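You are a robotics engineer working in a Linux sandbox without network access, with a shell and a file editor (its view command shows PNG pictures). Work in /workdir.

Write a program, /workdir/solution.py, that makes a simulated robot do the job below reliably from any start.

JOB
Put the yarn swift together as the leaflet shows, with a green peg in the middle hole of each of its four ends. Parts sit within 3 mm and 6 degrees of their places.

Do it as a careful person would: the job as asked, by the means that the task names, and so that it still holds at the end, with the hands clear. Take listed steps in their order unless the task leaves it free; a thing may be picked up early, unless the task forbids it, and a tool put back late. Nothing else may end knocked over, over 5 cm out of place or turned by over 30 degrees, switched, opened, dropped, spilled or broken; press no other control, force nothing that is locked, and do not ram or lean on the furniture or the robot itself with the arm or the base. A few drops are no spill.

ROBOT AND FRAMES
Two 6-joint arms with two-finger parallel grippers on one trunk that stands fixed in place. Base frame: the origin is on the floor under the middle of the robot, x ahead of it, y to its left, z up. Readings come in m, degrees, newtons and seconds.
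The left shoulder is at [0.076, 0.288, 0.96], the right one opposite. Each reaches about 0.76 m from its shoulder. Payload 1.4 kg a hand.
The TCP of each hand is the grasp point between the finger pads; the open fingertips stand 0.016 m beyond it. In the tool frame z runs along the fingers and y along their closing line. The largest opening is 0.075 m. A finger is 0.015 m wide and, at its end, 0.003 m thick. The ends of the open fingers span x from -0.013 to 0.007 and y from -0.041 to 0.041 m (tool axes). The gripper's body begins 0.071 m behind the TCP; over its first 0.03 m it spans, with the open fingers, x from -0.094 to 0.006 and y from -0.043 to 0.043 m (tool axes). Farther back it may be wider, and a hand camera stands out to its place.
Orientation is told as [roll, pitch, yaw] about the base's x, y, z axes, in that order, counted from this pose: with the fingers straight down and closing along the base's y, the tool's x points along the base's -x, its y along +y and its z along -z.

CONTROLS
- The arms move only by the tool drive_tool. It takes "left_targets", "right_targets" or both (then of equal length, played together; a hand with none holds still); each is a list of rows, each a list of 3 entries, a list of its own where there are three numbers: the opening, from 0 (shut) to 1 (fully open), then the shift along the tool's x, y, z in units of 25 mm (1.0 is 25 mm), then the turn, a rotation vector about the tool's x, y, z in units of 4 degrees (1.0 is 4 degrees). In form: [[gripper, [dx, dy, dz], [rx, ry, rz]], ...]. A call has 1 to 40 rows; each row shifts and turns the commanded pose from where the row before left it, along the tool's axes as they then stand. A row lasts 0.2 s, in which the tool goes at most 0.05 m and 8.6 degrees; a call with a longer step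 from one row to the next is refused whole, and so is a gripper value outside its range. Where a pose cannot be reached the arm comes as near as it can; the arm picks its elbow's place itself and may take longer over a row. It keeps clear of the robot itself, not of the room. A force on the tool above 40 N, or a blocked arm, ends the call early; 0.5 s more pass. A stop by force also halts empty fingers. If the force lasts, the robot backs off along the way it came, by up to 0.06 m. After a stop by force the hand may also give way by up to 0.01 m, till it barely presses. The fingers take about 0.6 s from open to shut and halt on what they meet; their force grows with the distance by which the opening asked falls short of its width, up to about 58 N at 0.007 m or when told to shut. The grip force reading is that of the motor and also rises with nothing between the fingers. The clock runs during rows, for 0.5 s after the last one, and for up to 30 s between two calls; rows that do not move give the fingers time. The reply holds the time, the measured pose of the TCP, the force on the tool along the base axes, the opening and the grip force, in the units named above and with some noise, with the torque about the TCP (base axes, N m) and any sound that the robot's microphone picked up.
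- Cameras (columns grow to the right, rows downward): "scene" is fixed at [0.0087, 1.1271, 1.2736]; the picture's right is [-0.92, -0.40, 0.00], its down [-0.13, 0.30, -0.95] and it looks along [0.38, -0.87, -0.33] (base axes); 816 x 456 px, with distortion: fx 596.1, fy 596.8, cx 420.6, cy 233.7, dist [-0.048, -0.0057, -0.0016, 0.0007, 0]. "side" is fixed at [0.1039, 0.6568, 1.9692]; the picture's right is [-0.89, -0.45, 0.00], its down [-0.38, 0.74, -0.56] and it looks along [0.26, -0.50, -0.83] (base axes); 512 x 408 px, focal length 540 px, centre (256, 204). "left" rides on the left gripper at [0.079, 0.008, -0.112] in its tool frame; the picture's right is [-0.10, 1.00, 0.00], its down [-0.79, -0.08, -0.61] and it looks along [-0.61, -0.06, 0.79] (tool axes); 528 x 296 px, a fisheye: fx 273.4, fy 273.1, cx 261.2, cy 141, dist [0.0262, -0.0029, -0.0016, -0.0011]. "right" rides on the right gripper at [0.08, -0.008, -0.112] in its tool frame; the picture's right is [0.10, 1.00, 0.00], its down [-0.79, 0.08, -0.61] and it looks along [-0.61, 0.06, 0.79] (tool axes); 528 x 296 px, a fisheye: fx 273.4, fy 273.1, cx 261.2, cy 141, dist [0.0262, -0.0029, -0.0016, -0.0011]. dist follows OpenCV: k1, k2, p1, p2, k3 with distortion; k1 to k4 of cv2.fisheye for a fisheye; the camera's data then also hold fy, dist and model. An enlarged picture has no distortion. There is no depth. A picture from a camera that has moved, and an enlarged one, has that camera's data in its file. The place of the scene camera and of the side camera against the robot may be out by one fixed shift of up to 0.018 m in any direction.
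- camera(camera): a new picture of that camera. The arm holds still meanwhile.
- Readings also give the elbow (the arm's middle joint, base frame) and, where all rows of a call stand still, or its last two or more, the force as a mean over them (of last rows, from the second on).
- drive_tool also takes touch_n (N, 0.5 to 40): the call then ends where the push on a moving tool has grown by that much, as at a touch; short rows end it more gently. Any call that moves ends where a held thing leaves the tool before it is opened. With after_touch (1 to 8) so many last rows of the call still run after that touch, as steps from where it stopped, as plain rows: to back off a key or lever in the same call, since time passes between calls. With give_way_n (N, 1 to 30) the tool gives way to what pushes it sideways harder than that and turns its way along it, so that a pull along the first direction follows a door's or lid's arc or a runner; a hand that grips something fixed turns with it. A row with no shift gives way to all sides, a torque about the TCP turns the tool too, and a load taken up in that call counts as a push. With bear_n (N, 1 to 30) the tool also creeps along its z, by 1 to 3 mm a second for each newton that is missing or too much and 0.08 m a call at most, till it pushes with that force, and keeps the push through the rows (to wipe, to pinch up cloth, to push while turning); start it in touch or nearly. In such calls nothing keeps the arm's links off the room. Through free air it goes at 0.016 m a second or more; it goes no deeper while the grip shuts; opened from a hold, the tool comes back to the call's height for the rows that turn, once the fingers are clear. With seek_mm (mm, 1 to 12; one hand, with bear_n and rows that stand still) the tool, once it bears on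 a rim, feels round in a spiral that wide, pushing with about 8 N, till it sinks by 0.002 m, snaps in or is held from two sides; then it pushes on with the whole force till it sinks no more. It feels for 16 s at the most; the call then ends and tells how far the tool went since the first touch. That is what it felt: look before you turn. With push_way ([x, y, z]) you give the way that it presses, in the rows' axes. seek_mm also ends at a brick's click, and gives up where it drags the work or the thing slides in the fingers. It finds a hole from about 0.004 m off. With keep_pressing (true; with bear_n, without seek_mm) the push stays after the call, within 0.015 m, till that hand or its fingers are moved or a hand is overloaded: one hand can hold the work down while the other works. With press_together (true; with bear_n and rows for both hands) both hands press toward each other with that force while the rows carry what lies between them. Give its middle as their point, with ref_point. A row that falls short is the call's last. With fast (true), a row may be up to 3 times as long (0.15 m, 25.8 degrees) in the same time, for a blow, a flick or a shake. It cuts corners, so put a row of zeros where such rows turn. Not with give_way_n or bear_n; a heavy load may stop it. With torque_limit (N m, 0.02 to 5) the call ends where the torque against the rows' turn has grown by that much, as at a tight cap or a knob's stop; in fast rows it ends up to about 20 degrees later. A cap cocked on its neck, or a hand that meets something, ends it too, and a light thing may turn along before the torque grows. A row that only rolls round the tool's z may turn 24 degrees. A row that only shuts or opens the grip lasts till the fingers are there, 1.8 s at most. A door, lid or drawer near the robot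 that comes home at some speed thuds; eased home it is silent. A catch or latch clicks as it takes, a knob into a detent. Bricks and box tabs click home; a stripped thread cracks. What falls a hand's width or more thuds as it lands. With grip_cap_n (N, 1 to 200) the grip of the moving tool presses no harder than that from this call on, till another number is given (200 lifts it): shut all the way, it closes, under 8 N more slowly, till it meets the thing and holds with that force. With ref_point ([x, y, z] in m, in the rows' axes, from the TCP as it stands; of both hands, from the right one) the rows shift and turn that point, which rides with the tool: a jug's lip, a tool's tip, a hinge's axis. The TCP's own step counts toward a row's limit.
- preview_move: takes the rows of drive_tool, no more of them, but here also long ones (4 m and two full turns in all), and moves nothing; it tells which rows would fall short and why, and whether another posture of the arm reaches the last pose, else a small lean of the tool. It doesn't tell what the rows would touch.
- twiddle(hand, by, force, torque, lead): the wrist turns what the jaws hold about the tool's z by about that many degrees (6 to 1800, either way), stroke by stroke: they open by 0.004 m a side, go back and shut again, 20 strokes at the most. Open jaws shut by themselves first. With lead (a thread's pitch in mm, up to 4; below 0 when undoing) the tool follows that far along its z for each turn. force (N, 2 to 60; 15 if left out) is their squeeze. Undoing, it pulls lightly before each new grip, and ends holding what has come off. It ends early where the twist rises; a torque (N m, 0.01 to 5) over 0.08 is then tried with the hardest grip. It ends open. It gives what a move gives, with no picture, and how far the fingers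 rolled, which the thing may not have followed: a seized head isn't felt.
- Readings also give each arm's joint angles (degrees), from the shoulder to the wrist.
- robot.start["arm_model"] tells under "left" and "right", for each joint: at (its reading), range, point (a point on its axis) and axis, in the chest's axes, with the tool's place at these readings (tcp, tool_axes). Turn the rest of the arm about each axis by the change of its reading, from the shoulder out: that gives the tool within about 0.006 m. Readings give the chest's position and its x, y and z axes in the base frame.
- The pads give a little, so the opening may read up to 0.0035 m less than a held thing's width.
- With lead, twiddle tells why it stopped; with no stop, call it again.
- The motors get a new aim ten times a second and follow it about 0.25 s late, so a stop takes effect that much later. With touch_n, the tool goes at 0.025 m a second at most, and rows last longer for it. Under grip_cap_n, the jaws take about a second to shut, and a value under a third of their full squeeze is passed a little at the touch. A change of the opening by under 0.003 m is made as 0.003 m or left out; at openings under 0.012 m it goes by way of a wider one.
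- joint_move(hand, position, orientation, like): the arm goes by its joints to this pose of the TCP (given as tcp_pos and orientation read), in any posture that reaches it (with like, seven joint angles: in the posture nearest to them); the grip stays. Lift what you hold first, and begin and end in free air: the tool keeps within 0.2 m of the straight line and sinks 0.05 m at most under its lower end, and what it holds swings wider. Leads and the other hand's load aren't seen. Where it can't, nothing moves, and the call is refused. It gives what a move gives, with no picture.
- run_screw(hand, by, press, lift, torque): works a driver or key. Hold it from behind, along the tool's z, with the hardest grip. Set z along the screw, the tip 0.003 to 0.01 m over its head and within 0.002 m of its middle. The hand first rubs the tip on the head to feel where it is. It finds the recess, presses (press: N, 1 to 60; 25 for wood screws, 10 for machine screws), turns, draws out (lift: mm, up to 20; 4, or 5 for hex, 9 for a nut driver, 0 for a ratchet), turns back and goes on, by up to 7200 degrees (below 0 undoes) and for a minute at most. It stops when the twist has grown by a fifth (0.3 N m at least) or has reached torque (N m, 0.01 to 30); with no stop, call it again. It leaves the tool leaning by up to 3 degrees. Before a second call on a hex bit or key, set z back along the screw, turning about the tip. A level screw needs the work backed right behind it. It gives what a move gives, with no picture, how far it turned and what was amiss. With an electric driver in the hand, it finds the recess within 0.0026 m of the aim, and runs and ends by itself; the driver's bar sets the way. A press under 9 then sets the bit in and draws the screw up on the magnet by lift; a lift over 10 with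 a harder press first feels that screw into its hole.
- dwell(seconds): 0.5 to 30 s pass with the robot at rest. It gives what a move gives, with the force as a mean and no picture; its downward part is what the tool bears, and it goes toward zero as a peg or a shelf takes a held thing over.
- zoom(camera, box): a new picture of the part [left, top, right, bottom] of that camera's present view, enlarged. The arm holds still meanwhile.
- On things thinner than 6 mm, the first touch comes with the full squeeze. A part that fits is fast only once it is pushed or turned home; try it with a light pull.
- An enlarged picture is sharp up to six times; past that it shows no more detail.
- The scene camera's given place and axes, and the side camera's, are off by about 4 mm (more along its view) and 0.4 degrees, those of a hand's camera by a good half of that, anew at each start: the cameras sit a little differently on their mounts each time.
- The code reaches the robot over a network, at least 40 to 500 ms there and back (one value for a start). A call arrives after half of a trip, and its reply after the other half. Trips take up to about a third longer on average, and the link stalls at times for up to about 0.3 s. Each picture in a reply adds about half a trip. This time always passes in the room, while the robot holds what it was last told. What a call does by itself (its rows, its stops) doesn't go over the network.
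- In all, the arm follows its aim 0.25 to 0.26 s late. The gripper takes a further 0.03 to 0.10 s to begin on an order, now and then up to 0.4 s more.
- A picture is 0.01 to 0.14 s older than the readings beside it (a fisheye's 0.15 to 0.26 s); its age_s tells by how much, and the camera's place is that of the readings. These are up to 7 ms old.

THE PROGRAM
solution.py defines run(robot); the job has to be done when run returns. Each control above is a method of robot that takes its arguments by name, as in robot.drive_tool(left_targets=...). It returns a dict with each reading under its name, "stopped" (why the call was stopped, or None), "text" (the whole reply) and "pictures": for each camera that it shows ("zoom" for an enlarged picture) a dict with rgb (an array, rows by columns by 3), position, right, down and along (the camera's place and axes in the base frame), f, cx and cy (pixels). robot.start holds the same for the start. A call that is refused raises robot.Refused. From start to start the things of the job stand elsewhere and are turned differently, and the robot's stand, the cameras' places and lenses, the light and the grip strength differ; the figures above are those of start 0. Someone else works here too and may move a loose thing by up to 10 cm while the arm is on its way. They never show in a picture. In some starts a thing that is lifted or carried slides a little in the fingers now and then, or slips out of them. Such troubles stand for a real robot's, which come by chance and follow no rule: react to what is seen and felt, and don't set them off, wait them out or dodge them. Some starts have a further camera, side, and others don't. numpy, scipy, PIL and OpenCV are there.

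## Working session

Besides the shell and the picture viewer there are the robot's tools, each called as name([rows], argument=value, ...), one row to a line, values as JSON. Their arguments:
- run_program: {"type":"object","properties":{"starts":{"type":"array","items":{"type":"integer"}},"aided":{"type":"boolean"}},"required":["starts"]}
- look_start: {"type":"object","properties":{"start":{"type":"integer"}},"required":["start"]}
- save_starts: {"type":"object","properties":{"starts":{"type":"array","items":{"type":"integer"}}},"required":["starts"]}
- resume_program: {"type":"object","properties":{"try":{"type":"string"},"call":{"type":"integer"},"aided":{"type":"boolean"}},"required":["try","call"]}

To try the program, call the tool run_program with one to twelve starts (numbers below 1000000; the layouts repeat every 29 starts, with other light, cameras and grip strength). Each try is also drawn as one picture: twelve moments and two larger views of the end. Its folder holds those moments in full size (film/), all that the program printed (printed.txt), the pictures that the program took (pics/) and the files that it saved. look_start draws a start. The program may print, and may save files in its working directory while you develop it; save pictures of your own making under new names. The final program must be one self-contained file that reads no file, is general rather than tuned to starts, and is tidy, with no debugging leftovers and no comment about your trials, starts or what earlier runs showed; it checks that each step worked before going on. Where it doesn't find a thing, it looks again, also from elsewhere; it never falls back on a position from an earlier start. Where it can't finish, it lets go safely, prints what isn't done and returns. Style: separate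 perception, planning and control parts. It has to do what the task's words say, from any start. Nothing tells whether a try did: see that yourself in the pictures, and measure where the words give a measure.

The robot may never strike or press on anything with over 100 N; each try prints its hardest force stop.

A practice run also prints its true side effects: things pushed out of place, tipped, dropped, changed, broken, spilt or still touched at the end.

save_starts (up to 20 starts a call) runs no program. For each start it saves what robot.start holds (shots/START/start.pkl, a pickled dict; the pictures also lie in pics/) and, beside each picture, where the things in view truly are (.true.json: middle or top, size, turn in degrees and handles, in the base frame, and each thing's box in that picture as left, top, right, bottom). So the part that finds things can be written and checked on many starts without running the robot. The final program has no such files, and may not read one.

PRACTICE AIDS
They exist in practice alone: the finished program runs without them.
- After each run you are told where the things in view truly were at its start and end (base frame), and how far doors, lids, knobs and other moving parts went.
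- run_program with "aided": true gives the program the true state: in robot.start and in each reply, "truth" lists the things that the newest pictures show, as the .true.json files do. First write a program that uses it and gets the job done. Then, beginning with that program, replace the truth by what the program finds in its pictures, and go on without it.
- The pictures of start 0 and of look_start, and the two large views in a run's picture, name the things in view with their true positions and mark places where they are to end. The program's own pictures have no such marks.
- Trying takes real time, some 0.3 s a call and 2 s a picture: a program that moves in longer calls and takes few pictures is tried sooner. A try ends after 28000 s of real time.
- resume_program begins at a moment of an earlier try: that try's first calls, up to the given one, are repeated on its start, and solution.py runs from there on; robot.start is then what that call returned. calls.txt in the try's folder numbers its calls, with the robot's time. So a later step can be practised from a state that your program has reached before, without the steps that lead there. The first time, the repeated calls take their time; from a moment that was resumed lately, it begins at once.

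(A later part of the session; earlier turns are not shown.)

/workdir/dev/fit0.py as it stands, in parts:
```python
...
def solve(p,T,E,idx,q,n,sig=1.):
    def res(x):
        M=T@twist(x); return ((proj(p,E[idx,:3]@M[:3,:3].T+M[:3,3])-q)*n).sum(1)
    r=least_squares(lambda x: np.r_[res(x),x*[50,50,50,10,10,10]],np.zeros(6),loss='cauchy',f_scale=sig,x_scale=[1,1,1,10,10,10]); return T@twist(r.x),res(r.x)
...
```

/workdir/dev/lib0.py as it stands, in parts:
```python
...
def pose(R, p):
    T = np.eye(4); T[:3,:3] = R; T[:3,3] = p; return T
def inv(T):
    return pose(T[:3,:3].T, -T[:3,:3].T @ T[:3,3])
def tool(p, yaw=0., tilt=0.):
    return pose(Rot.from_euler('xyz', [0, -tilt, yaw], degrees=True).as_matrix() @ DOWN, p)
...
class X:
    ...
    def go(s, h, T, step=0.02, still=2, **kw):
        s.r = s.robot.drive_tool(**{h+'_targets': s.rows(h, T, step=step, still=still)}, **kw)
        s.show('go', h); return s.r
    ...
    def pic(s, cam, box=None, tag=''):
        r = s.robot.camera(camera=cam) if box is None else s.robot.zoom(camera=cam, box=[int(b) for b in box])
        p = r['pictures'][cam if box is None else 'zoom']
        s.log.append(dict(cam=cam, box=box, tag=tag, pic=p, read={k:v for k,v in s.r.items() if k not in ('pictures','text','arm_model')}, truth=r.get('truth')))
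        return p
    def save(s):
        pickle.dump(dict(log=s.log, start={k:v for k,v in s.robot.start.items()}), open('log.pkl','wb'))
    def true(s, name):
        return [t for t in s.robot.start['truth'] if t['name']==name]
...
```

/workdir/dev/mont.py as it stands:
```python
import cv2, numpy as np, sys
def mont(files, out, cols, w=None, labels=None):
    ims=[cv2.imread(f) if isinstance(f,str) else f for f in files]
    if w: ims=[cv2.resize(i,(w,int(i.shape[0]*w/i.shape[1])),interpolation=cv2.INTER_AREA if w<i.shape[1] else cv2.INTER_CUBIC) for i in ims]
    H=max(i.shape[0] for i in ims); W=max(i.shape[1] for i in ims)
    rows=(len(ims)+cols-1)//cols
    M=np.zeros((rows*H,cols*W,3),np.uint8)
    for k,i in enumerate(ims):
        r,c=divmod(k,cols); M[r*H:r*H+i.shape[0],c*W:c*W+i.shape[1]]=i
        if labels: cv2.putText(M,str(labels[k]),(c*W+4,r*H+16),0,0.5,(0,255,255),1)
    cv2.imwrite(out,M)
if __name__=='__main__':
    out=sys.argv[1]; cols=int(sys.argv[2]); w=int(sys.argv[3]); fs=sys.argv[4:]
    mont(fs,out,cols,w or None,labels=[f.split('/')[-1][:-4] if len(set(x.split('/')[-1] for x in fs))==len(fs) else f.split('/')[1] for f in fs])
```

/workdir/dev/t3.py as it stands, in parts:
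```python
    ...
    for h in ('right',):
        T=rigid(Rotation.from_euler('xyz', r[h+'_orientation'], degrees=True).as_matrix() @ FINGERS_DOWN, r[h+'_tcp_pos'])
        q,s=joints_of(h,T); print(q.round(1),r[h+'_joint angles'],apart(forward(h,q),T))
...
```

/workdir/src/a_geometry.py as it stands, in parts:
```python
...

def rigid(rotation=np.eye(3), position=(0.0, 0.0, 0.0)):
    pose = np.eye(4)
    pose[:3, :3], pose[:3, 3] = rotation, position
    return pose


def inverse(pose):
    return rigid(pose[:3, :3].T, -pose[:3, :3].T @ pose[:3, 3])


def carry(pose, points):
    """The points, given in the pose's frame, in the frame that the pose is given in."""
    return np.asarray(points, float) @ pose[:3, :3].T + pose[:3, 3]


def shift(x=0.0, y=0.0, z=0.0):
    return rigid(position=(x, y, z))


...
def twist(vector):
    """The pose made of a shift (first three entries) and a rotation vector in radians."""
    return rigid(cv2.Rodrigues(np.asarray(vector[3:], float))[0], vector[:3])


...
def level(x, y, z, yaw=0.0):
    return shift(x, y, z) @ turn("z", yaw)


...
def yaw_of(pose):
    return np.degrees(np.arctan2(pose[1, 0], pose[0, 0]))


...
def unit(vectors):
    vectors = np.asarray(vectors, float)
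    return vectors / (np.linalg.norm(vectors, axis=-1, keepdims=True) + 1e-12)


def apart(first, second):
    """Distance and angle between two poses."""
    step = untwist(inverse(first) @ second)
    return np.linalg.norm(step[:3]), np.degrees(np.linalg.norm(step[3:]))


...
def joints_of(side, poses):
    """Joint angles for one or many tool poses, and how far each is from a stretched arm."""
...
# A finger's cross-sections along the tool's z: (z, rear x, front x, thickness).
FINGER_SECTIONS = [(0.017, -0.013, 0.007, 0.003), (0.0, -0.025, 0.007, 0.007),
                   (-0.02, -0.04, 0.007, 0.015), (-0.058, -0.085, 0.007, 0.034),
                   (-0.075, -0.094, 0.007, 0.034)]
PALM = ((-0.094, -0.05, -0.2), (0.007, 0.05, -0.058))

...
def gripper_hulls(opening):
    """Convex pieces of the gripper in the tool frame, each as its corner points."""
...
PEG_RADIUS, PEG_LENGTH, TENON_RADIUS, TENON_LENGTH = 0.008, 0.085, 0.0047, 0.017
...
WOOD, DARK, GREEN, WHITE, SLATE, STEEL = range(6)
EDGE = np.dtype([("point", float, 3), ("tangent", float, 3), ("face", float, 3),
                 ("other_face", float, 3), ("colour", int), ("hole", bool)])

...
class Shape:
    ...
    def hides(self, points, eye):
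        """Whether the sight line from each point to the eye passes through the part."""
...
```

View /workdir/dev/m1.png

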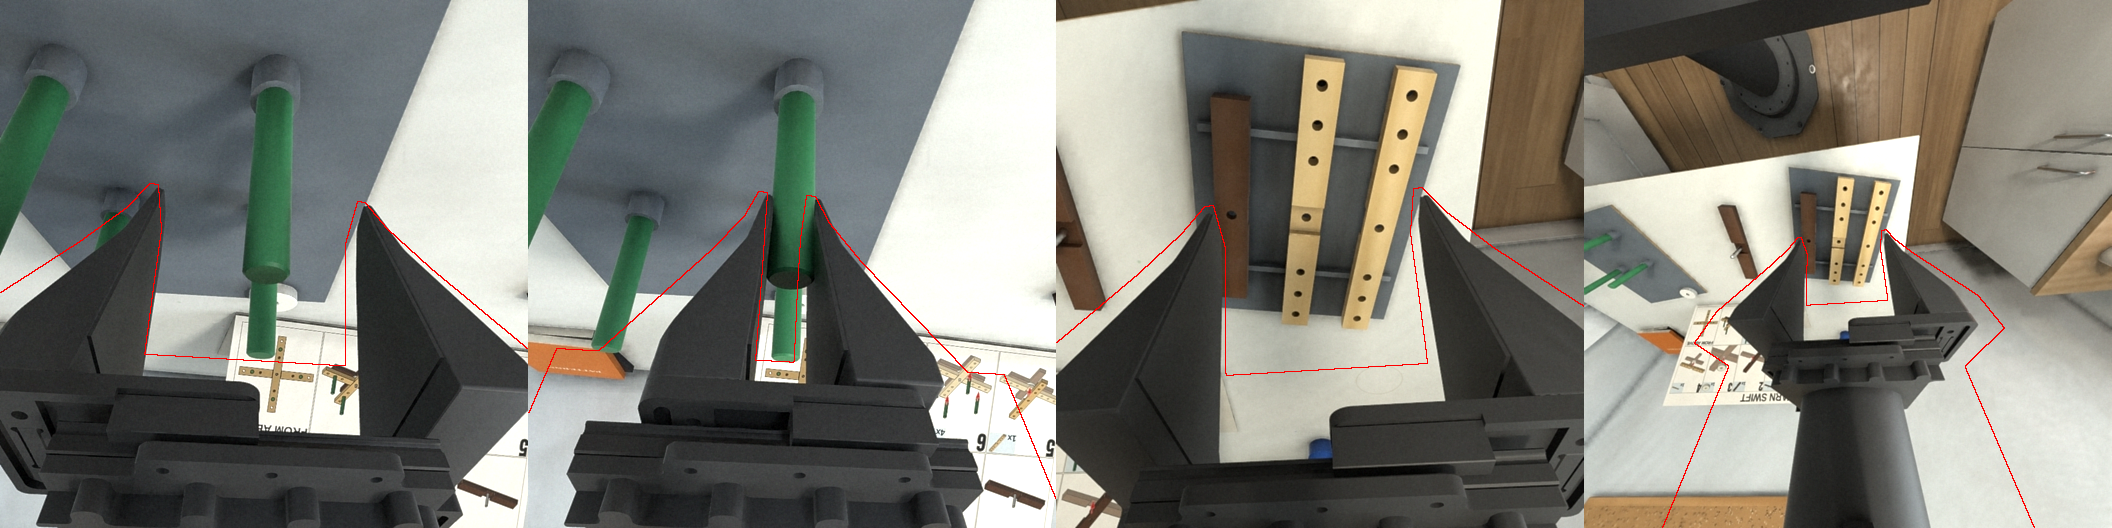

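```bash
cd /workdir; python3 - <<'EOF'
s=open('src/a_geometry.py').read()
s=s.replace("""FINGER_SECTIONS = [(0.017, -0.013, 0.007, 0.003), (0.0, -0.025, 0.007, 0.007),
                   (-0.02, -0.04, 0.007, 0.015), (-0.058, -0.085, 0.007, 0.034),
                   (-0.075, -0.094, 0.007, 0.034)]
PALM = ((-0.094, -0.05, -0.2), (0.007, 0.05, -0.058))""","""FINGER_SECTIONS = [(0.016, -0.013, 0.005, 0.003), (0.0, -0.022, 0.006, 0.007),
                   (-0.02, -0.036, 0.006, 0.014), (-0.058, -0.08, 0.006, 0.029),
                   (-0.075, -0.094, 0.006, 0.029)]
PALM = ((-0.094, -0.048, -0.2), (0.006, 0.048, -0.064))""")
open('src/a_geometry.py','w').write(s)
EOF
cat > src/b_perception.py <<'EOF'
# ======================================================================================
# Perception
# ======================================================================================

GRIPPER_GREY = 0.25     # the fingers' brightness where the table's is 1
MAP_STEP = 0.002
MAP_X, MAP_Y = np.arange(0.15, 0.95, MAP_STEP), np.arange(-0.75, 0.75, MAP_STEP)


def spread(xy, z, lean, yaw):
    """Standard deviations of a pose, from millimetres and degrees."""
    return np.r_[np.array([xy, xy, z]) / 1000, np.radians([lean, lean, yaw])]


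def ramp(values, zero, one):
    return np.clip((values - zero) / (one - zero), 0, 1)


def likeness(rgb, colour):
    """How much each white-balanced pixel looks like the colour class, from 0 to 1."""
    logs = np.log(np.maximum(rgb, 0) + 0.01)
    red, blue, light = logs[..., 0] - logs[..., 1], logs[..., 2] - logs[..., 1], rgb[..., 1]
    if colour == WOOD:
        return ramp(blue, -0.1, -0.25) * ramp(red, -0.1, 0.03) * ramp(red + 0.35 * blue, 0.2, 0.12) \
            * ramp(light, 0.2, 0.35)
    if colour == DARK:
        return ramp(red, 0.05, 0.18) * ramp(red + 0.35 * blue, 0.04, 0.11) * ramp(light, 0.8, 0.55)
    if colour == GREEN:
        return ramp(red, -0.15, -0.35) * ramp(blue, -0.03, -0.15)
    if colour == SLATE:
        return ramp(blue - red, 0.02, 0.09) * ramp(red, -0.35, -0.2) * ramp(light, 0.85, 0.68)
    grey = ramp(np.hypot(red, blue), 0.22, 0.12)
    return grey * ramp(light, 0.55, 0.9) if colour == WHITE else grey * ramp(light, 1.0, 0.5)


def camera_pose(shot):
    axes = np.array([shot["right"], shot["down"], shot["along"]]).T
    left, _, right = np.linalg.svd(axes)
    return rigid(left @ right, shot["position"])


class Picture:
    """An enlarged, distortion-free picture of a hand camera, placed in the room."""

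    def __init__(self, shot, pose, tool, opening, gains=None):
        self.pose, self.tool, self.eye = pose, tool, pose[:3, 3]
        self.focal, self.centre = shot["f"], np.array([shot["cx"], shot["cy"]]) - 0.5
        raw = cv2.GaussianBlur(shot["rgb"].astype(np.float32), (0, 0), 0.6)
        self.size = np.array(raw.shape[1::-1])
        gripper = np.zeros(raw.shape[:2], np.uint8)
        for hull in gripper_hulls(opening):
            outline = np.clip(self.project(carry(tool, hull))[0], -1e5, 1e5)
            cv2.fillConvexPoly(gripper, cv2.convexHull(outline.round().astype(np.int32)), 1)
        self.gains = self._white_balance(raw, gripper) if gains is None else gains
        self.rgb = raw * self.gains
        margin = 2 * int(0.012 * self.focal) + 1
        self.clear = 1.0 - cv2.dilate(gripper, np.ones((margin, margin), np.uint8)).astype(np.float32)

    @staticmethod
    def _white_balance(raw, gripper):
        """Gains that make the grey fingers neutral and the brightest wide grey surface 1."""
        fingers = raw[cv2.erode(gripper, np.ones((25, 25), np.uint8)) > 0]
        fingers = fingers[fingers[:, 1] <= np.percentile(fingers[:, 1], 70)]
        gains = GRIPPER_GREY / np.median(fingers, axis=0)
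        seen = (raw * gains)[(gripper == 0) & (likeness(raw * gains, WHITE) > 0.5)]
        if len(seen) > 0.1 * gripper.size:
            gains = gains / np.percentile(seen[:, 1], 70)
        return gains.astype(np.float32)

    def project(self, points):
        """Pixels and depths of points of the room."""
        local = (points - self.eye) @ self.pose[:3, :3]
        depth = local[..., 2]
        return local[..., :2] / np.maximum(depth, 0.005)[..., None] * self.focal + self.centre, depth

    def sample(self, image, pixels):
        pixels = pixels.astype(np.float32)
        return cv2.remap(image, pixels[..., 0], pixels[..., 1], cv2.INTER_LINEAR)

    def shows(self, points, border=2.0):
        pixels, depth = self.project(points)
        inside = (depth > 0.02) & np.all((pixels > border) & (pixels < self.size - 1 - border), axis=-1)
        return inside & (self.sample(self.clear, pixels[None])[0] > 0.99)

    def from_above(self, image, height):
        """The image laid on the level plane at this height, and where the plane is in view."""
        x, y = np.meshgrid(MAP_X, MAP_Y, indexing="ij")
        pixels, depth = self.project(np.stack([x, y, np.full_like(x, height)], axis=-1))
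        seen = (self.sample(self.clear, pixels) > 0.99) & (depth > 0.02)
        return self.sample(image.astype(np.float32), pixels), seen.astype(np.float32)


@dataclass
class Item:
    """A part at a pose; spread tells how far it may be from there."""
    shape: Shape
    pose: np.ndarray
    spread: np.ndarray = field(default_factory=lambda: spread(5, 0.5, 0.3, 4))
    support: float = 0.0    # the share of its visible edges that the picture bears out
    seen: int = 0           # the number of edge points in view
    covariance: np.ndarray = None

    def found(self, share=0.6):
        return self.seen >= 25 and self.support >= share


def visible_edges(picture, item, scene):
    """The item's edge samples that the picture should show, with a flag for outline edges."""
    eye = carry(inverse(item.pose), picture.eye)
    edges = item.shape.outline(eye)
    sight = unit(eye - edges["point"])
    one, other = (edges["face"] * sight).sum(axis=1), (edges["other_face"] * sight).sum(axis=1)
    outline = (one * other < 0) & ~edges["hole"]
    keep = np.where(edges["hole"], one > 0.15, outline | (np.minimum(one, other) > 0.3))
    keep &= picture.shows(carry(item.pose, edges["point"]))
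    edges, outline = edges[keep], outline[keep]
    lifted = edges["point"] + 0.0002 * (edges["face"] + edges["other_face"])
    lifted[edges["hole"]] += 0.002 * edges["face"][edges["hole"]]
    keep = np.ones(len(edges), bool)
    for body in scene:
        local = inverse(body.pose)
        keep &= ~body.shape.hides(carry(local @ item.pose, lifted), carry(local, picture.eye))
    return edges[keep], outline[keep]


def match_edges(picture, pose, edges, outline, reach):
    """For each edge sample, the best fitting image edge within reach pixels across it."""
    points, rotation = carry(pose, edges["point"]), pose[:3, :3]
    pixels = picture.project(points)[0]
    along = unit(picture.project(points + 1e-4 * edges["tangent"] @ rotation.T)[0] - pixels)
    outward = np.where(edges["hole"][:, None], edges["other_face"], edges["face"] + edges["other_face"])
    lean = picture.project(points + 1e-4 * outward @ rotation.T)[0] - pixels
    across = along[:, ::-1] * (1, -1)
    across *= np.where((across * lean).sum(axis=1) < 0, -1, 1)[:, None]
    steps = np.arange(-reach - 2, reach + 2.01, 0.5)
    track = pixels[:, None] + steps[:, None] * across[:, None]
    colours = sum(picture.sample(picture.rgb, track + side * along[:, None]) for side in (-1, 0, 1)) / 3
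    clear = picture.sample(picture.clear, track) > 0.99
    like = np.zeros(colours.shape[:2])
    for colour in set(edges["colour"]):
        like[edges["colour"] == colour] = likeness(colours[edges["colour"] == colour], colour)
    slope = np.linalg.norm(colours[:, 2:] - colours[:, :-2], axis=2)[:, 2:-2]
    light = colours.mean(axis=2)
    inner, outer = like[:, :-8], like[:, 8:]
    darker = light[:, :-8] - light[:, 8:]
    kind = np.where(outline[:, None], 1.15 - outer, 0.3)
    kind = np.where(edges["hole"][:, None], darker > 0, kind) * (inner + 0.05)
    here = slope[:, 1:-1]
    contrast = here / (0.15 + np.minimum(light[:, :-8], light[:, 8:]))
    peak = (here >= slope[:, :-2]) & (here >= slope[:, 2:]) & (contrast > 0.035) & clear[:, 4:-4]
    score = peak * np.sqrt(contrast) * kind * np.exp(-(steps[4:-4] / reach)**2)
    best, rows = score.argmax(axis=1), np.arange(len(edges))
    before, at, after = (slope[rows, best + k] for k in range(3))
    offset = steps[best + 4] + 0.25 * (before - after) / np.minimum(before - 2 * at + after, -1e-9)
    valid = (score[rows, best] > 0) & (abs(offset) < reach + 1)
    return pixels + np.where(valid, offset, 0)[:, None] * across, across, valid, inner[rows, best]


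def edge_equations(picture, points, targets, across):
    """Pixel misses, and how they change as each point moves through the room."""
    pixels, depth = picture.project(points)
    slant = (pixels - picture.centre) / picture.focal
    gradient = np.c_[across, -(across * slant).sum(axis=1)] * (picture.focal / depth)[:, None]
    return ((pixels - targets) * across).sum(axis=1), gradient @ picture.pose[:3, :3].T


def fit(picture, items, sway=spread(4, 4, 1, 1), others=(), reach=0.008):
    """Moves the items onto their edges in the picture and returns them as new items.

    Each may move by its own spread, and all together by sway, the doubt about the camera.
    Others only hide things. Reach is how far off the given poses may be.
    """
    pivot = np.mean([item.pose[:3, 3] for item in items], axis=0)
    prior = 1 / np.concatenate([sway] + [item.spread for item in items])**2
    state = np.zeros(len(prior))

    def placed():
        common = shift(*pivot) @ twist(state[:6]) @ shift(*-pivot)
        return [Item(item.shape, common @ item.pose @ twist(own), item.spread)
                for item, own in zip(items, state[6:].reshape(-1, 6))]

    def lever(pose, points, gradient):
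        return np.c_[gradient @ pose[:3, :3], np.cross(points - pose[:3, 3], gradient) @ pose[:3, :3]]

    widest = np.clip(reach * picture.focal / np.linalg.norm(pivot - picture.eye), 4, 40)
    for radius in np.round(np.r_[widest, np.geomspace(widest, 2, 6), 2]):
        current = placed()
        matches = []
        for item in current:
            edges, outline = visible_edges(picture, item, current + list(others))
            found = match_edges(picture, item.pose, edges, outline, radius) if len(edges) else None
            matches.append((edges, outline, found))
        for _ in range(3):
            normal, pull = np.diag(prior), -prior * state
            for k, (item, (edges, _, found)) in enumerate(zip(placed(), matches)):
                if found is None:
                    continue
                targets, across, valid, _ = found
                points = carry(item.pose, edges["point"])
                miss, gradient = edge_equations(picture, points, targets, across)
                rows = np.zeros((len(points), len(state)))
                rows[:, :6] = lever(shift(*pivot), points, gradient)
                rows[:, 6 * k + 6:6 * k + 12] = lever(item.pose, points, gradient)
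                scale = max(0.5, radius / 4)
                weight = valid / (1 + (miss / scale)**2)**1.5 / (4 * scale**2)
                normal, pull = normal + (rows.T * weight) @ rows, pull - rows.T @ (weight * miss)
            state = state + np.linalg.solve(normal, pull)
    result, covariance = placed(), np.linalg.inv(normal)
    for k, (item, (edges, outline, found)) in enumerate(zip(result, matches)):
        blend = np.zeros((6, len(state)))
        blend[:, :6] = np.kron(np.eye(2), item.pose[:3, :3].T)
        blend[:3, 3:6] = item.pose[:3, :3].T @ np.cross(item.pose[:3, 3] - pivot, np.eye(3))
        blend[:, 6 * k + 6:6 * k + 12] = np.eye(6)
        item.covariance = blend @ covariance @ blend.T
        if found is not None:
            item.support, item.seen = edge_support(picture, item, edges, outline, found)
    return result


def edge_support(picture, item, edges, outline, found):
    """The share of edges borne out; of a bar, that of its weaker kind: lengthwise or not."""
    targets, across, valid, colour = found
    miss = edge_equations(picture, carry(item.pose, edges["point"]), targets, across)[0]
    good = valid & (abs(miss) < 1.2) & ((colour > 0.25) | (edges["colour"] == STEEL))
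    telling = outline | edges["hole"]
    lengthwise = np.all(abs(edges["tangent"] - np.round(edges["tangent"])) < 1e-6, axis=1) \
        & (abs(edges["tangent"][:, 0 if item.shape.boxes else 2]) > 0.5)
    shares = [good[group].mean() for group in (telling & lengthwise, telling & ~lengthwise) if group.sum() >= 8]
    return (min(shares) if shares else 0.0), int(telling.sum())


def peaks(score, threshold, gap, count):
    """Map cells of the best scores, at least gap apart."""
    score, found = score.copy(), []
    while len(found) < count and score.max() > threshold:
        i, j = np.unravel_index(score.argmax(), score.shape)
        found.append((i, j))
        cv2.circle(score, (int(j), int(i)), int(gap / MAP_STEP), -1.0, -1)
    return found


def spot_slabs(picture, colour, length, width, height, count=4):
    """Level poses at which a rectangle of this colour and size may lie, best first."""
    like, seen = picture.from_above(likeness(picture.rgb, colour), height)
    evidence = cv2.resize((2 * like - 1) * seen, None, fx=0.5, fy=0.5, interpolation=cv2.INTER_AREA)
    rows, columns = evidence.shape
    side = int(np.hypot(rows, columns)) + 1
    inner = [int(size / MAP_STEP / 4) * 2 + 1 for size in (length, width)]
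    outer = [inner[0] + 10, inner[1] + 6]
    best, best_yaw = np.full(evidence.shape, -1, np.float32), np.zeros(evidence.shape)
    for yaw in range(-90, 90, 3):
        warp = cv2.getRotationMatrix2D((columns / 2, rows / 2), -yaw, 1)
        warp[:, 2] += (side / 2 - columns / 2, side / 2 - rows / 2)
        turned = cv2.warpAffine(evidence, warp, (side, side))
        core, whole = (cv2.boxFilter(turned, -1, tuple(size[::-1]), normalize=False) for size in (inner, outer))
        ring = np.prod(outer) - np.prod(inner)
        score = 0.6 * core / np.prod(inner) - 0.4 * (whole - core) / ring
        score = cv2.warpAffine(score, warp, (columns, rows), flags=cv2.INTER_LINEAR | cv2.WARP_INVERSE_MAP)
        best_yaw[score > best], best = yaw, np.maximum(score, best)
    best = cv2.resize(best, None, fx=2, fy=2, interpolation=cv2.INTER_CUBIC)
    return [level(MAP_X[i], MAP_Y[j], height, best_yaw[i // 2, j // 2])
            for i, j in peaks(best, 0.35, max(0.03, width), count)]


def spot_discs(picture, height, count=4):
    """Level poses at which a white ring with a dark hole may lie, best first."""
    light, seen = picture.from_above(np.log(picture.rgb[..., 1] + 0.05), height)
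    white = picture.from_above(likeness(picture.rgb, WHITE), height)[0]
    radius = np.hypot(*np.mgrid[-18:19, -18:19]) * MAP_STEP

    def mean(image, near, far):
        kernel = ((radius >= near) & (radius <= far)).astype(np.float32)
        return cv2.filter2D(image, -1, kernel / kernel.sum())

    face = mean(light, 0.009, 0.019)
    blotchy = np.sqrt(np.maximum(mean(light**2, 0.009, 0.019) - face**2, 0))
    score = np.minimum(face - mean(light, 0, 0.003), 0.5) + np.minimum(face - mean(light, 0.027, 0.034), 0.3)
    score = (score - 3 * blotchy) * (mean(white * seen, 0.009, 0.019) > 0.8) * seen
    return [level(MAP_X[i], MAP_Y[j], height) for i, j in peaks(score, 0.12, 0.03, count)]


def spot_pegs(picture, height, count=6):
    """Poses at which a peg may stand with its shoulder at this height, best first."""
    green = likeness(picture.rgb, GREEN)

    def layer(z):
        like, seen = picture.from_above(green, height + z)
        return cv2.blur((2 * like - 1) * seen, (5, 5))

    body = np.mean([layer(z) for z in np.linspace(0.005, PEG_LENGTH - 0.005, 6)], axis=0)
    ends = np.mean([layer(z) for z in (-0.022, -0.014, PEG_LENGTH + 0.014)], axis=0)
    return [level(MAP_X[i], MAP_Y[j], height) for i, j in peaks(0.7 * body - 0.3 * ends, 0.55, 0.04, count)]


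EOF
cat > dev/e3.py <<'EOF'
def run(robot):
    x = X(robot)
    rng=np.random.default_rng(1)
    c=np.array(x.true('swift bar board')[0]['centre'])
    h='left'
    x.go('right', tool([0.25,-0.42,1.02], 0, 0))
    for dx,dy,z,yaw,tilt in [(-.14,0,1.02,0,0),(-.14,-.15,1.0,20,10),(-.14,.15,1.0,-20,10),(-.05,.12,0.97,-70,10),(-.05,-.12,0.97,70,10),(-.05,-.2,0.93,70,25),
                             (-.10,0,0.93,0,25),(-.05,0,0.86,0,10),(-.03,.05,0.87,-45,20),(-.03,-.05,0.87,45,20),(-.2,0,0.9,0,30),(-.14,0,1.02,0,0)]:
        p=c+[dx,dy,0]; p[2]=z
        x.go(h, tool(p,yaw,tilt)); x.pic(h,[70,0,458,296])
    c=np.array(x.true('swift peg board')[0]['centre'])
    x.go('left', tool([0.25,0.42,1.02], 0, 0))
    h='right'
    for dx,dy,z,yaw,tilt in [(-.14,0,1.02,0,0),(-.14,-.12,1.0,20,10),(-.14,.15,1.0,-20,10),(-.05,.12,0.97,-70,10),(-.05,.2,0.95,-70,25),
                             (-.10,0,0.95,0,25),(-.05,0,0.92,0,10),(-.03,.05,0.92,-45,20),(-.03,-.05,0.92,45,20),(-.14,0,1.02,0,0)]:
        p=c+[dx,dy,0]; p[2]=z
        x.go(h, tool(p,yaw,tilt)); x.pic(h,[70,0,458,296])
    x.save()
EOF
sed -i 's/^        s.show(.go., h); return s.r/        return s.r/' dev/lib0.py; cat dev/lib0.py dev/e3.py > solution.py
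```

```text
(no output)
```

run_program(starts=[2,10,12], aided=true)

```text
start 2: the program ran to its end; ended at 80 s after 46 calls; force stops 0; side effects: none; picture: runs/007_start2/film.png
truly, at the start (base frame, m): swift base middle [0.541, 0.052, 0.77], turned 13.0 degrees; dark cross foot middle [0.491, 0.337, 0.763], turned 1.0 degrees; bearing disc middle [0.57, -0.18, 0.752], turned 65.0 degrees; swift arm middle [0.49, 0.417, 0.763], turned 1.0 degrees; swift arm middle [0.488, 0.497, 0.763], turned 1.0 degrees; green yarn peg middle [0.402, -0.13, 0.798], turned -91.0 degrees; green yarn peg middle [0.4, -0.23, 0.798], turned -91.0 degrees; green yarn peg middle [0.502, -0.132, 0.798], turned -91.0 degrees; green yarn peg middle [0.5, -0.232, 0.798], turned -91.0 degrees; closet door middle [0.377, -0.616, 1.056], slid to 0.88 (shut 0.0, open 0.88); swift bar board middle [0.49, 0.417, 0.747], turned -89.0 degrees; swift peg board middle [0.501, -0.192, 0.752], turned -91.0 degrees
truly, at the end (base frame, m): swift base middle [0.541, 0.052, 0.77], turned 13.0 degrees; dark cross foot middle [0.491, 0.337, 0.763], turned 1.0 degrees; bearing disc middle [0.57, -0.18, 0.752], turned 65.0 degrees; swift arm middle [0.49, 0.417, 0.763], turned 1.0 degrees; swift arm middle [0.488, 0.497, 0.763], turned 1.0 degrees; green yarn peg middle [0.402, -0.13, 0.798], turned -91.0 degrees; green yarn peg middle [0.4, -0.23, 0.798], turned -91.0 degrees; green yarn peg middle [0.502, -0.132, 0.798], turned -91.0 degrees; green yarn peg middle [0.5, -0.232, 0.798], turned -91.0 degrees; swift peg board middle [0.501, -0.192, 0.752], turned -91.0 degrees; swift bar board middle [0.49, 0.417, 0.747], turned -89.0 degrees; closet door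 middle [0.377, -0.616, 1.056], slid to 0.88 (shut 0.0, open 0.88)
truly, parts that move: closet door slides from 0 (shut) to 880 (open) mm: 880 at the start, 880 to 880 on the way, 880 at the end

start 10: the program ran to its end; ended at 79 s after 46 calls; force stops 0; side effects: none; picture: runs/007_start10/film.png
truly, at the start (base frame, m): swift base middle [0.35, -0.062, 0.77], turned -98.0 degrees; dark cross foot middle [0.388, 0.149, 0.763], turned 1.0 degrees; bearing disc middle [0.538, -0.352, 0.752], turned 51.0 degrees; swift arm middle [0.387, 0.229, 0.763], turned 1.0 degrees; swift arm middle [0.386, 0.309, 0.763], turned 1.0 degrees; green yarn peg middle [0.32, -0.353, 0.798], turned -85.0 degrees; green yarn peg middle [0.329, -0.452, 0.798], turned -85.0 degrees; green yarn peg middle [0.419, -0.344, 0.798], turned -85.0 degrees; green yarn peg middle [0.428, -0.443, 0.798], turned -85.0 degrees; swift bar board middle [0.387, 0.229, 0.747], turned -89.0 degrees; closet door middle [0.277, -0.816, 1.056], slid to 0.88 (shut 0.0, open 0.88); swift peg board middle [0.425, -0.404, 0.752], turned -85.0 degrees
truly, at the end (base frame, m): swift base middle [0.35, -0.062, 0.77], turned -98.0 degrees; dark cross foot middle [0.388, 0.149, 0.763], turned 1.0 degrees; bearing disc middle [0.538, -0.352, 0.752], turned 51.0 degrees; swift arm middle [0.387, 0.229, 0.763], turned 1.0 degrees; swift arm middle [0.386, 0.309, 0.763], turned 1.0 degrees; green yarn peg middle [0.32, -0.353, 0.798], turned -85.0 degrees; green yarn peg middle [0.329, -0.452, 0.798], turned -85.0 degrees; green yarn peg middle [0.419, -0.344, 0.798], turned -85.0 degrees; green yarn peg middle [0.428, -0.443, 0.798], turned -85.0 degrees; swift peg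 board middle [0.425, -0.404, 0.752], turned -85.0 degrees; swift bar board middle [0.387, 0.229, 0.747], turned -89.0 degrees; closet door middle [0.277, -0.816, 1.056], slid to 0.88 (shut 0.0, open 0.88)
truly, parts that move: closet door slides from 0 (shut) to 880 (open) mm: 880 at the start, 880 to 880 on the way, 880 at the end

start 12: the program ran to its end; ended at 82 s after 46 calls; force stops 0; side effects: none; picture: runs/007_start12/film.png
truly, at the start (base frame, m): swift base middle [0.438, 0.037, 0.77], turned 10.0 degrees; dark cross foot middle [0.436, 0.238, 0.763], turned 0.0 degrees; bearing disc middle [0.606, -0.195, 0.752], turned 154.0 degrees; swift arm middle [0.435, 0.318, 0.763], turned 0.0 degrees; swift arm middle [0.435, 0.398, 0.763], turned 0.0 degrees; green yarn peg middle [0.355, -0.27, 0.798], turned -85.0 degrees; green yarn peg middle [0.363, -0.369, 0.798], turned -85.0 degrees; green yarn peg middle [0.455, -0.262, 0.798], turned -85.0 degrees; green yarn peg middle [0.462, -0.361, 0.798], turned -85.0 degrees; swift peg board middle [0.459, -0.321, 0.752], turned -85.0 degrees; swift bar board middle [0.435, 0.318, 0.747], turned -90.0 degrees; closet door middle [0.327, -0.716, 1.056], slid to 0.88 (shut 0.0, open 0.88)
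truly, at the end (base frame, m): swift base middle [0.438, 0.037, 0.77], turned 10.0 degrees; dark cross foot middle [0.436, 0.238, 0.763], turned 0.0 degrees; bearing disc middle [0.606, -0.195, 0.752], turned 154.0 degrees; swift arm middle [0.435, 0.318, 0.763], turned 0.0 degrees; swift arm middle [0.435, 0.398, 0.763], turned 0.0 degrees; green yarn peg middle [0.355, -0.27, 0.798], turned -85.0 degrees; green yarn peg middle [0.363, -0.369, 0.798], turned -85.0 degrees; green yarn peg middle [0.455, -0.262, 0.798], turned -85.0 degrees; green yarn peg middle [0.462, -0.361, 0.798], turned -85.0 degrees; swift peg board middle [0.459, -0.321, 0.752], turned -85.0 degrees; swift bar board middle [0.435, 0.318, 0.747], turned -90.0 degrees; closet door middle [0.327, -0.716, 1.056], slid to 0.88 (shut 0.0, open 0.88)
truly, parts that move: closet door slides from 0 (shut) to 880 (open) mm: 880 at the start, 880 to 880 on the way, 880 at the end
```

```bash
cd /workdir; cat > dev/common.py <<'EOF'
import sys, pickle, time, glob, os
sys.path.insert(0,'/workdir/dev')
from mont import mont
for _f in sorted(glob.glob('/workdir/src/[a-z]_*.py')):
    exec(compile(open(_f).read(), _f, 'exec'))
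np.set_printoptions(precision=2, suppress=True, linewidth=170)
def rpose(r,h): return rigid(Rotation.from_euler('xyz', r[h+'_orientation'], degrees=True).as_matrix() @ FINGERS_DOWN, r[h+'_tcp_pos'])
def overlay(pic, items, others=(), S=1.5, gain=170):
    im=cv2.resize(np.clip(pic.rgb[...,::-1]*gain,0,255).astype(np.uint8),None,fx=S,fy=S,interpolation=cv2.INTER_CUBIC)
    for k,it in enumerate(items):
        e,o=visible_edges(pic,it,list(items)+list(others))
        if not len(e): continue
        f=match_edges(pic,it.pose,e,o,2.0); P=carry(it.pose,e['point']); miss=edge_equations(pic,P,f[0],f[1])[0]
        for u,g in zip(pic.project(P)[0],f[2]&(abs(miss)<1.2)):
            cv2.circle(im,tuple(((u+0.5)*S-0.5).round().astype(int)),1,(255,255,0) if g else (0,0,255),-1)
        cv2.putText(im,'%.2f/%d'%(it.support,it.seen),(5,40+18*k),0,0.5,(0,255,255),1)
    return im
EOF
cat > dev/t4.py <<'EOF'
from common import *
out={}; ims=[]
for s in (2,10,12):
    D=pickle.load(open(f'runs/007_start{s}/log.pkl','rb')); tr=D['start']['truth']
    for h,name in (('left','swift bar board'),('right','swift peg board')):
        t=[t for t in tr if t['name']==name][0]; W=level(*t['centre'][:2],TABLE+0.006,t['yaw']+90)
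        corr=np.eye(4); rows=[]; gains=None
        print(s,h)
        for k,l in enumerate([l for l in D['log'] if l['cam']==h]):
            T=rpose(l['read'],h); cam=camera_pose(l['pic']); mount=inverse(T)@cam
            t0=time.time(); pic=Picture(l['pic'],T@corr@mount,T@corr,0.075,gains); gains=pic.gains
            if k==0:
                c=spot_slabs(pic,SLATE,0.33,0.25,TABLE+0.006); print('   spot',[(p[:2,3],yaw_of(p)) for p in c],W[:2,3],yaw_of(W),time.time()-t0, mount[:3,3]*1000)
            if h=='left':
                parts=[Item(S,W@shift(0,y,0.017),spread(0.3,0.2,0.1,0.1)) for S,y in ((FOOT,-0.08),(LOWER_ARM,0),(UPPER_ARM_BAR,0.08))]
            else:
                parts=[Item(PEG,level(*t['centre'][:2],TABLE+SOCKET_TOP),spread(0.7,0.2,0.5,0.01)) for t in tr if 'yarn peg' in t['name']]
            items=[Item(BOARD,W,spread(.01,.01,.01,.01))]+parts
            t0=time.time()
            r=fit(pic,items[:1],spread(20,20,4,4),others=parts,reach=0.04)
            M=r[0].pose@inverse(W)
            r=fit(pic,[Item(i.shape,M@i.pose,i.spread) for i in items],spread(20,20,4,4),reach=0.006)
            Tt=W@inverse(r[0].pose)@T@corr; corr=inverse(T)@Tt
            dp=(Tt[:3,3]-T[:3,3])*1000; dr=np.degrees(Rotation.from_matrix(Tt[:3,:3]@T[:3,:3].T).as_rotvec())
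            print('  ',joints_of(h,T)[0].round(),'dp',dp.round(1),'dr',dr,'sup',np.array([i.support for i in r]),'%.2fs'%(time.time()-t0))
            rows.append((T,Tt)); 
            if s==10 and k in (0,3,7): ims.append(overlay(pic,r,S=1.25))
        out[s,h]=rows
pickle.dump(out,open('dev/err.pkl','wb')); mont(ims,'dev/m1.png',3)
EOF
python3 dev/t4.py
```

```text
2 left
   spot [] [0.49 0.42] 1.0 0.18851137161254883 [  79.71    8.47 -110.91]
   [ 19.  18.  74.  88.   0. -19.] dp [-2.1 -3.1  6. ] dr [ 0.74  2.1  -2.12] sup [0.95 1.   1.   0.74] 0.13s
   [-5.  6. 93. 72.  3. 25.] dp [-4.  -0.5  3.8] dr [ 2.27  1.48 -1.66] sup [0.38 0.91 0.94 0.98] 0.11s
   [ 41.  28.  63.  83.  -8. -60.] dp [-1.5 -6.   1. ] dr [-0.83  2.42 -1.85] sup [0.45 0.81 0.99 1.  ] 0.12s
   [ 33.  37.  55.  87. -10. -89.] dp [-1.  -3.3  2.2] dr [-0.14  2.5  -1.83] sup [0.45 0.95 0.98 1.  ] 0.13s
   [ 2. 25. 76. 76.  9. 68.] dp [-39.3  -9.2 -12.5] dr [-2.19 -4.96 -8.31] sup [0.14 0.   0.09 0.  ] 0.13s
   [-17.  25.  85.  69.  25.  86.] dp [-41.4  -6.9 -16.6] dr [ 1.47 -5.91 -7.36] sup [0.65 0.08 0.18 0.05] 0.14s
   [ 21.   5. 111.  40.  -8. -19.] dp [-4.9 -5.3  0.1] dr [ 0.89  2.33 -1.17] sup [0.92 0.81 1.   0.98] 0.12s
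   [ 17.  32.  90.  48.  -3. -16.] dp [-3.7 -5.   3.7] dr [ 0.95  2.32 -1.56] sup [0.96 0.85 1.   1.  ] 0.11s
   [ 24.  35.  82.  55. -18. -68.] dp [-2.1 -5.1  1.4] dr [ 0.57  2.45 -1.81] sup [0.93 0.99 0.99 1.  ] 0.12s
   [ 9. 26. 98. 40. 11. 34.] dp [-4.  -6.   2.3] dr [ 1.47  2.21 -1.34] sup [0.79 0.64 0.99 0.99] 0.12s
   [ 32. -16. 139.  31. -15. -28.] dp [-4.8 -6.4 -2. ] dr [ 0.32  2.32 -1.07] sup [0.93 0.94 0.98 0.93] 0.12s
   [ 19.  19.  74.  87.   0. -19.] dp [-2.2 -2.5  6.1] dr [ 0.64  2.08 -1.96] sup [0.96 0.99 1.   0.69] 0.11s
2 right
   spot [(array([ 0.47, -0.21]), np.float64(0.0))] [ 0.5  -0.19] -1.0 0.1500859260559082 [  79.5    -7.59 -111.51]
   [ 17.  21.  71.  88.   1. -17.] dp [-1.8  5.9 -2.2] dr [ 1.96 -6.8  -1.69] sup [1.   0.78 0.78 0.76 0.73] 0.12s
   [-1.  7. 91. 73.  3. 21.] dp [ 0.2 -5.4  7.8] dr [-0.04 -6.94 -1.3 ] sup [0.99 0.71 0.76 0.62 0.78] 0.10s
   [ 39.  29.  62.  84.  -8. -58.] dp [ -7.  -22.8  25.3] dr [ 0.73 -2.86 -5.49] sup [0.43 0.   0.   0.   0.  ] 0.10s
   [ 31.  38.  53.  88. -10. -87.] dp [-23.7 -43.2  23.3] dr [ 3.14 -5.26 -1.83] sup [0.34 0.   0.13 0.   0.  ] 0.12s
   [ 32.  40.  52.  88. -11. -90.] dp [-21.8 -44.5  12.7] dr [ 2.64 -6.26 -2.52] sup [0.35 0.   0.07 0.   0.  ] 0.11s
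   [ 20.   7. 105.  44.  -9. -18.] dp [-2.6  6.7 10.3] dr [ 2.84 -6.56 -1.17] sup [1.   0.59 0.93 0.58 0.76] 0.12s
   [ 15.  30.  79.  61.  -2. -15.] dp [-1.4  4.4  2.7] dr [ 1.94 -6.74 -1.34] sup [1.   0.76 0.92 0.6  0.6 ] 0.12s
   [ 23.  35.  71.  66. -18. -66.] dp [16.2  0.1 -7.6] dr [ 1.93 -5.72 -2.33] sup [0.67 0.   0.   0.   0.04] 0.10s
   [ 7. 25. 87. 52. 12. 36.] dp [ -7.4  20.8 -16.6] dr [ 2.47 -1.32  4.28] sup [0.22 0.   0.01 0.   0.  ] 0.12s
   [ 17.  20.  72.  88.   0. -17.] dp [-2.   6.6 -2.5] dr [ 1.78 -6.87 -1.65] sup [1.   0.64 0.76 0.71 0.76] 0.11s
10 left
   spot [] [0.39 0.23] 1.0 0.1575324535369873 [  79.09    7.26 -110.49]
   [-17.  -6. 101.  85.  -0.  17.] dp [ 4.5  4.4 -0.6] dr [ 3.43 -0.42  0.42] sup [0.89 0.95 1.   0.71] 0.12s
   [-47.   4.  95.  77.   9.  67.] dp [ 7.3  5.5 -1.5] dr [ 3.33 -1.79  0.67] sup [0.34 0.94 0.82 0.97] 0.12s
   [ 20. -15. 112.  75.  -6. -39.] dp [24.7  1.  -2.6] dr [1.8  1.33 0.69] sup [0.14 0.12 0.14 0.11] 0.12s
   [  7.   2. 104.  72. -10. -77.] dp [ -2.7  -4.2 -24. ] dr [-0.43 -2.1   3.33] sup [0.12 0.05 0.1  0.38] 0.13s
   [-32.  14.  90.  78.  10. 102.] dp [ 3.4 -4.6 -1.5] dr [ 4.86 -1.    0.16] sup [0.41 0.43 0.24 0.66] 0.13s
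   [-46.  29.  77.  84.  20. 117.] dp [6.3 5.2 1.2] dr [ 2.8  -1.86  0.02] sup [0.76 0.93 0.79 0.97] 0.14s
   [-20. -20. 133.  43.   9.  19.] dp [3.7 3.8 0. ] dr [ 2.83 -0.26  1.35] sup [0.81 0.83 0.98 0.94] 0.12s
   [-14.   9. 122.  39.   2.  14.] dp [3.1 3.1 0.3] dr [3.24 0.04 0.77] sup [0.81 0.96 1.   0.99] 0.11s
   [ -2.   5. 125.  35. -13. -41.] dp [ 1.  -0.4 -0.9] dr [2.75 0.68 1.04] sup [0.91 0.98 1.   1.  ] 0.12s
   [-24.  12. 116.  45.  18.  68.] dp [3.5 7.  1. ] dr [ 3.11 -0.49  0.81] sup [0.92 0.78 0.67 0.99] 0.13s
   [-38. -42. 151.  47.  19.  39.] dp [7.4 6.1 0.5] dr [ 2.78 -1.31  1.55] sup [0.7  0.92 0.82 0.86] 0.13s
   [-18.  -6. 101.  85.   0.  17.] dp [ 4.2  3.8 -0.6] dr [ 3.44 -0.51  0.18] sup [0.85 0.94 1.   0.69] 0.12s
10 right
   spot [(array([ 0.42, -0.4 ]), np.float64(3.0000000000000004))] [ 0.42 -0.4 ] 5.0 0.154127836227417 [  79.22   -8.06 -111.78]
   [-21.   4.  92.  84.   0.  21.] dp [-2.8 -2.9 -3.7] dr [-1.71 -1.87  2.68] sup [0.99 0.76 0.76 0.74 0.76] 0.12s
   [-42.  10.  88.  78.   8.  62.] dp [-3.3 -6.3 -0.7] dr [-2.29 -0.96  2.84] sup [0.98 0.64 0.7  0.   0.78] 0.10s
   [  9.  -9. 107.  73.  -5. -29.] dp [-1.4  0.9 -0. ] dr [-1.09 -2.15  2.55] sup [0.98 0.71 0.76 0.76 0.62] 0.11s
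   [  0.   9.  95.  72.  -9. -70.] dp [-2.2  1.5 -2.5] dr [-1.24 -1.73  2.87] sup [1.   0.74 0.62 0.76 0.75] 0.12s
   [ 22.  13.  97.  71. -25. -92.] dp [-0.8  2.6 -1.3] dr [-0.66 -1.39  2.51] sup [0.98 0.75 0.7  0.76 0.76] 0.13s
   [-23. -10. 121.  46.   9.  21.] dp [-1.3 -2.2 -0.3] dr [-2.79 -1.57  2.08] sup [0.97 0.59 0.74 0.73 0.76] 0.13s
   [-18.  14. 101.  55.   3.  18.] dp [-1.  -2.6 -2.5] dr [-1.92 -1.83  2.47] sup [1.   0.67 0.84 0.62 0.69] 0.12s
   [ -8.  10. 108.  47. -12. -36.] dp [-1.2 -1.5 -0.6] dr [-1.78 -1.3   2.35] sup [1.   1.   0.74 0.76 0.76] 0.12s
   [-27.  18.  95.  59.  19.  70.] dp [ 0.8 -1.3 -2. ] dr [-2.35 -2.    2.57] sup [1.   0.75 0.73 0.69 0.71] 0.13s
   [-22.   5.  91.  85.   0.  22.] dp [-2.8 -2.8 -4.1] dr [-1.7  -1.89  2.69] sup [1.   0.63 0.78 0.74 0.76] 0.12s
12 left
   spot [] [0.43 0.32] 0.0 0.16415023803710938 [  80.1     8.36 -110.42]
   [ 4.  2. 94. 85.  0. -4.] dp [-1.5  3.5  6.5] dr [ 0.2  -1.29 -2.95] sup [0.98 0.99 0.99 0.76] 0.13s
   [-27.  -0.  99.  74.   7.  47.] dp [-5.1  0.8  6.5] dr [ 0.38 -1.1  -2.68] sup [0.42 0.94 0.95 0.96] 0.11s
   [ 33.   4.  95.  75.  -8. -52.] dp [-1.   6.1  5.3] dr [ 0.66 -1.19 -2.85] sup [0.56 0.59 0.99 0.99] 0.12s
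   [ 21.  18.  84.  78. -10. -91.] dp [2.8 4.7 6.2] dr [ 0.49 -1.49 -2.71] sup [0.44 0.93 0.98 0.99] 0.13s
   [-15.  14.  90.  75.  10.  84.] dp [-4.7 -1.4  7.2] dr [-0.   -0.83 -2.67] sup [0.4  0.95 0.97 0.97] 0.13s
   [-34.  26.  83.  78.  24. 105.] dp [-5.3 -5.9  5.5] dr [ 0.02 -0.39 -2.56] sup [0.75 0.95 0.98 0.96] 0.13s
   [  4. -11. 127.  39.  -1.  -4.] dp [-4.1  3.1  7.1] dr [ 1.2  -1.1  -2.56] sup [0.93 0.79 1.   0.92] 0.12s
   [  3.  17. 112.  41.  -1.  -3.] dp [-2.2  3.2  7.1] dr [ 0.68 -1.18 -2.72] sup [0.95 0.92 1.   0.97] 0.11s
   [ 13.  17. 110.  42. -17. -56.] dp [0.4 3.5 6.6] dr [ 0.92 -1.6  -2.71] sup [0.92 0.97 0.97 1.  ] 0.12s
   [ -7.  15. 112.  40.  15.  50.] dp [-5.1 -0.5  6.7] dr [ 0.54 -0.6  -2.58] sup [0.91 0.86 0.99 0.98] 0.13s
   [ -0. -26. 146.  33.   5.  11.] dp [-4.6  2.   6.8] dr [ 1.41 -1.01 -2.61] sup [0.97 0.94 0.99 0.99] 0.13s
   [ 4.  2. 94. 84.  0. -4.] dp [-1.3  3.5  6.4] dr [ 0.21 -1.32 -2.91] sup [0.98 0.99 1.   0.76] 0.12s
12 right
   spot [(array([ 0.44, -0.33]), np.float64(3.0000000000000004))] [ 0.46 -0.32] 5.0 0.1610732078552246 [  79.52   -7.53 -111.77]
   [-4.  7. 88. 85.  0.  4.] dp [ 2.  -0.5 -4.8] dr [ 1.3  -3.85  2.56] sup [0.91 0.68 0.76 0.74 0.74] 0.12s
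   [-26.   5.  94.  74.   7.  45.] dp [ 2.3 -6.1  2.1] dr [-0.85 -3.74  2.93] sup [0.89 0.66 0.69 0.28 0.66] 0.11s
   [ 24.   4.  95.  74.  -6. -43.] dp [  0.4 -28.3  17.1] dr [ 0.03 -0.95  0.49] sup [0.37 0.   0.   0.   0.  ] 0.11s
   [ 14.  20.  82.  77. -10. -84.] dp [-35.6 -10.3  44.5] dr [-1.83 -2.82  0.34] sup [0.18 0.   0.   0.   0.1 ] 0.11s
   [  31.   30.   73.   82.  -25. -102.] dp [-40.8  41.7  39.2] dr [-2.68 -1.1  -2.19] sup [0.28 0.   0.   0.   0.  ] 0.12s
   [ -4.  -7. 119.  43.   1.   3.] dp [-69.7 -31.2  66.1] dr [-0.55 -2.39  3.73] sup [0.56 0.05 0.   0.27 0.  ] 0.12s
   [-4. 18. 96. 56.  1.  4.] dp [-65.  -60.3  90.3] dr [2.04 0.05 4.58] sup [0.59 0.   0.   0.14 0.  ] 0.11s
   [  6.  17.  98.  52. -16. -50.] dp [-98.4  38.1  64.6] dr [ 3.64 -5.07  5.25] sup [0.91 0.   0.   0.15 0.  ] 0.11s
   [-13.  19.  95.  55.  17.  56.] dp [  -5.5 -132.8   67.3] dr [6.58 2.33 9.75] sup [0.58 0.   0.   0.08 0.  ] 0.12s
   [-4.  8. 88. 85.  0.  5.] dp [-45.6 -70.8 133.8] dr [3.4  3.01 4.82] sup [0.58 0.05 0.   0.05 0.  ] 0.12s
```

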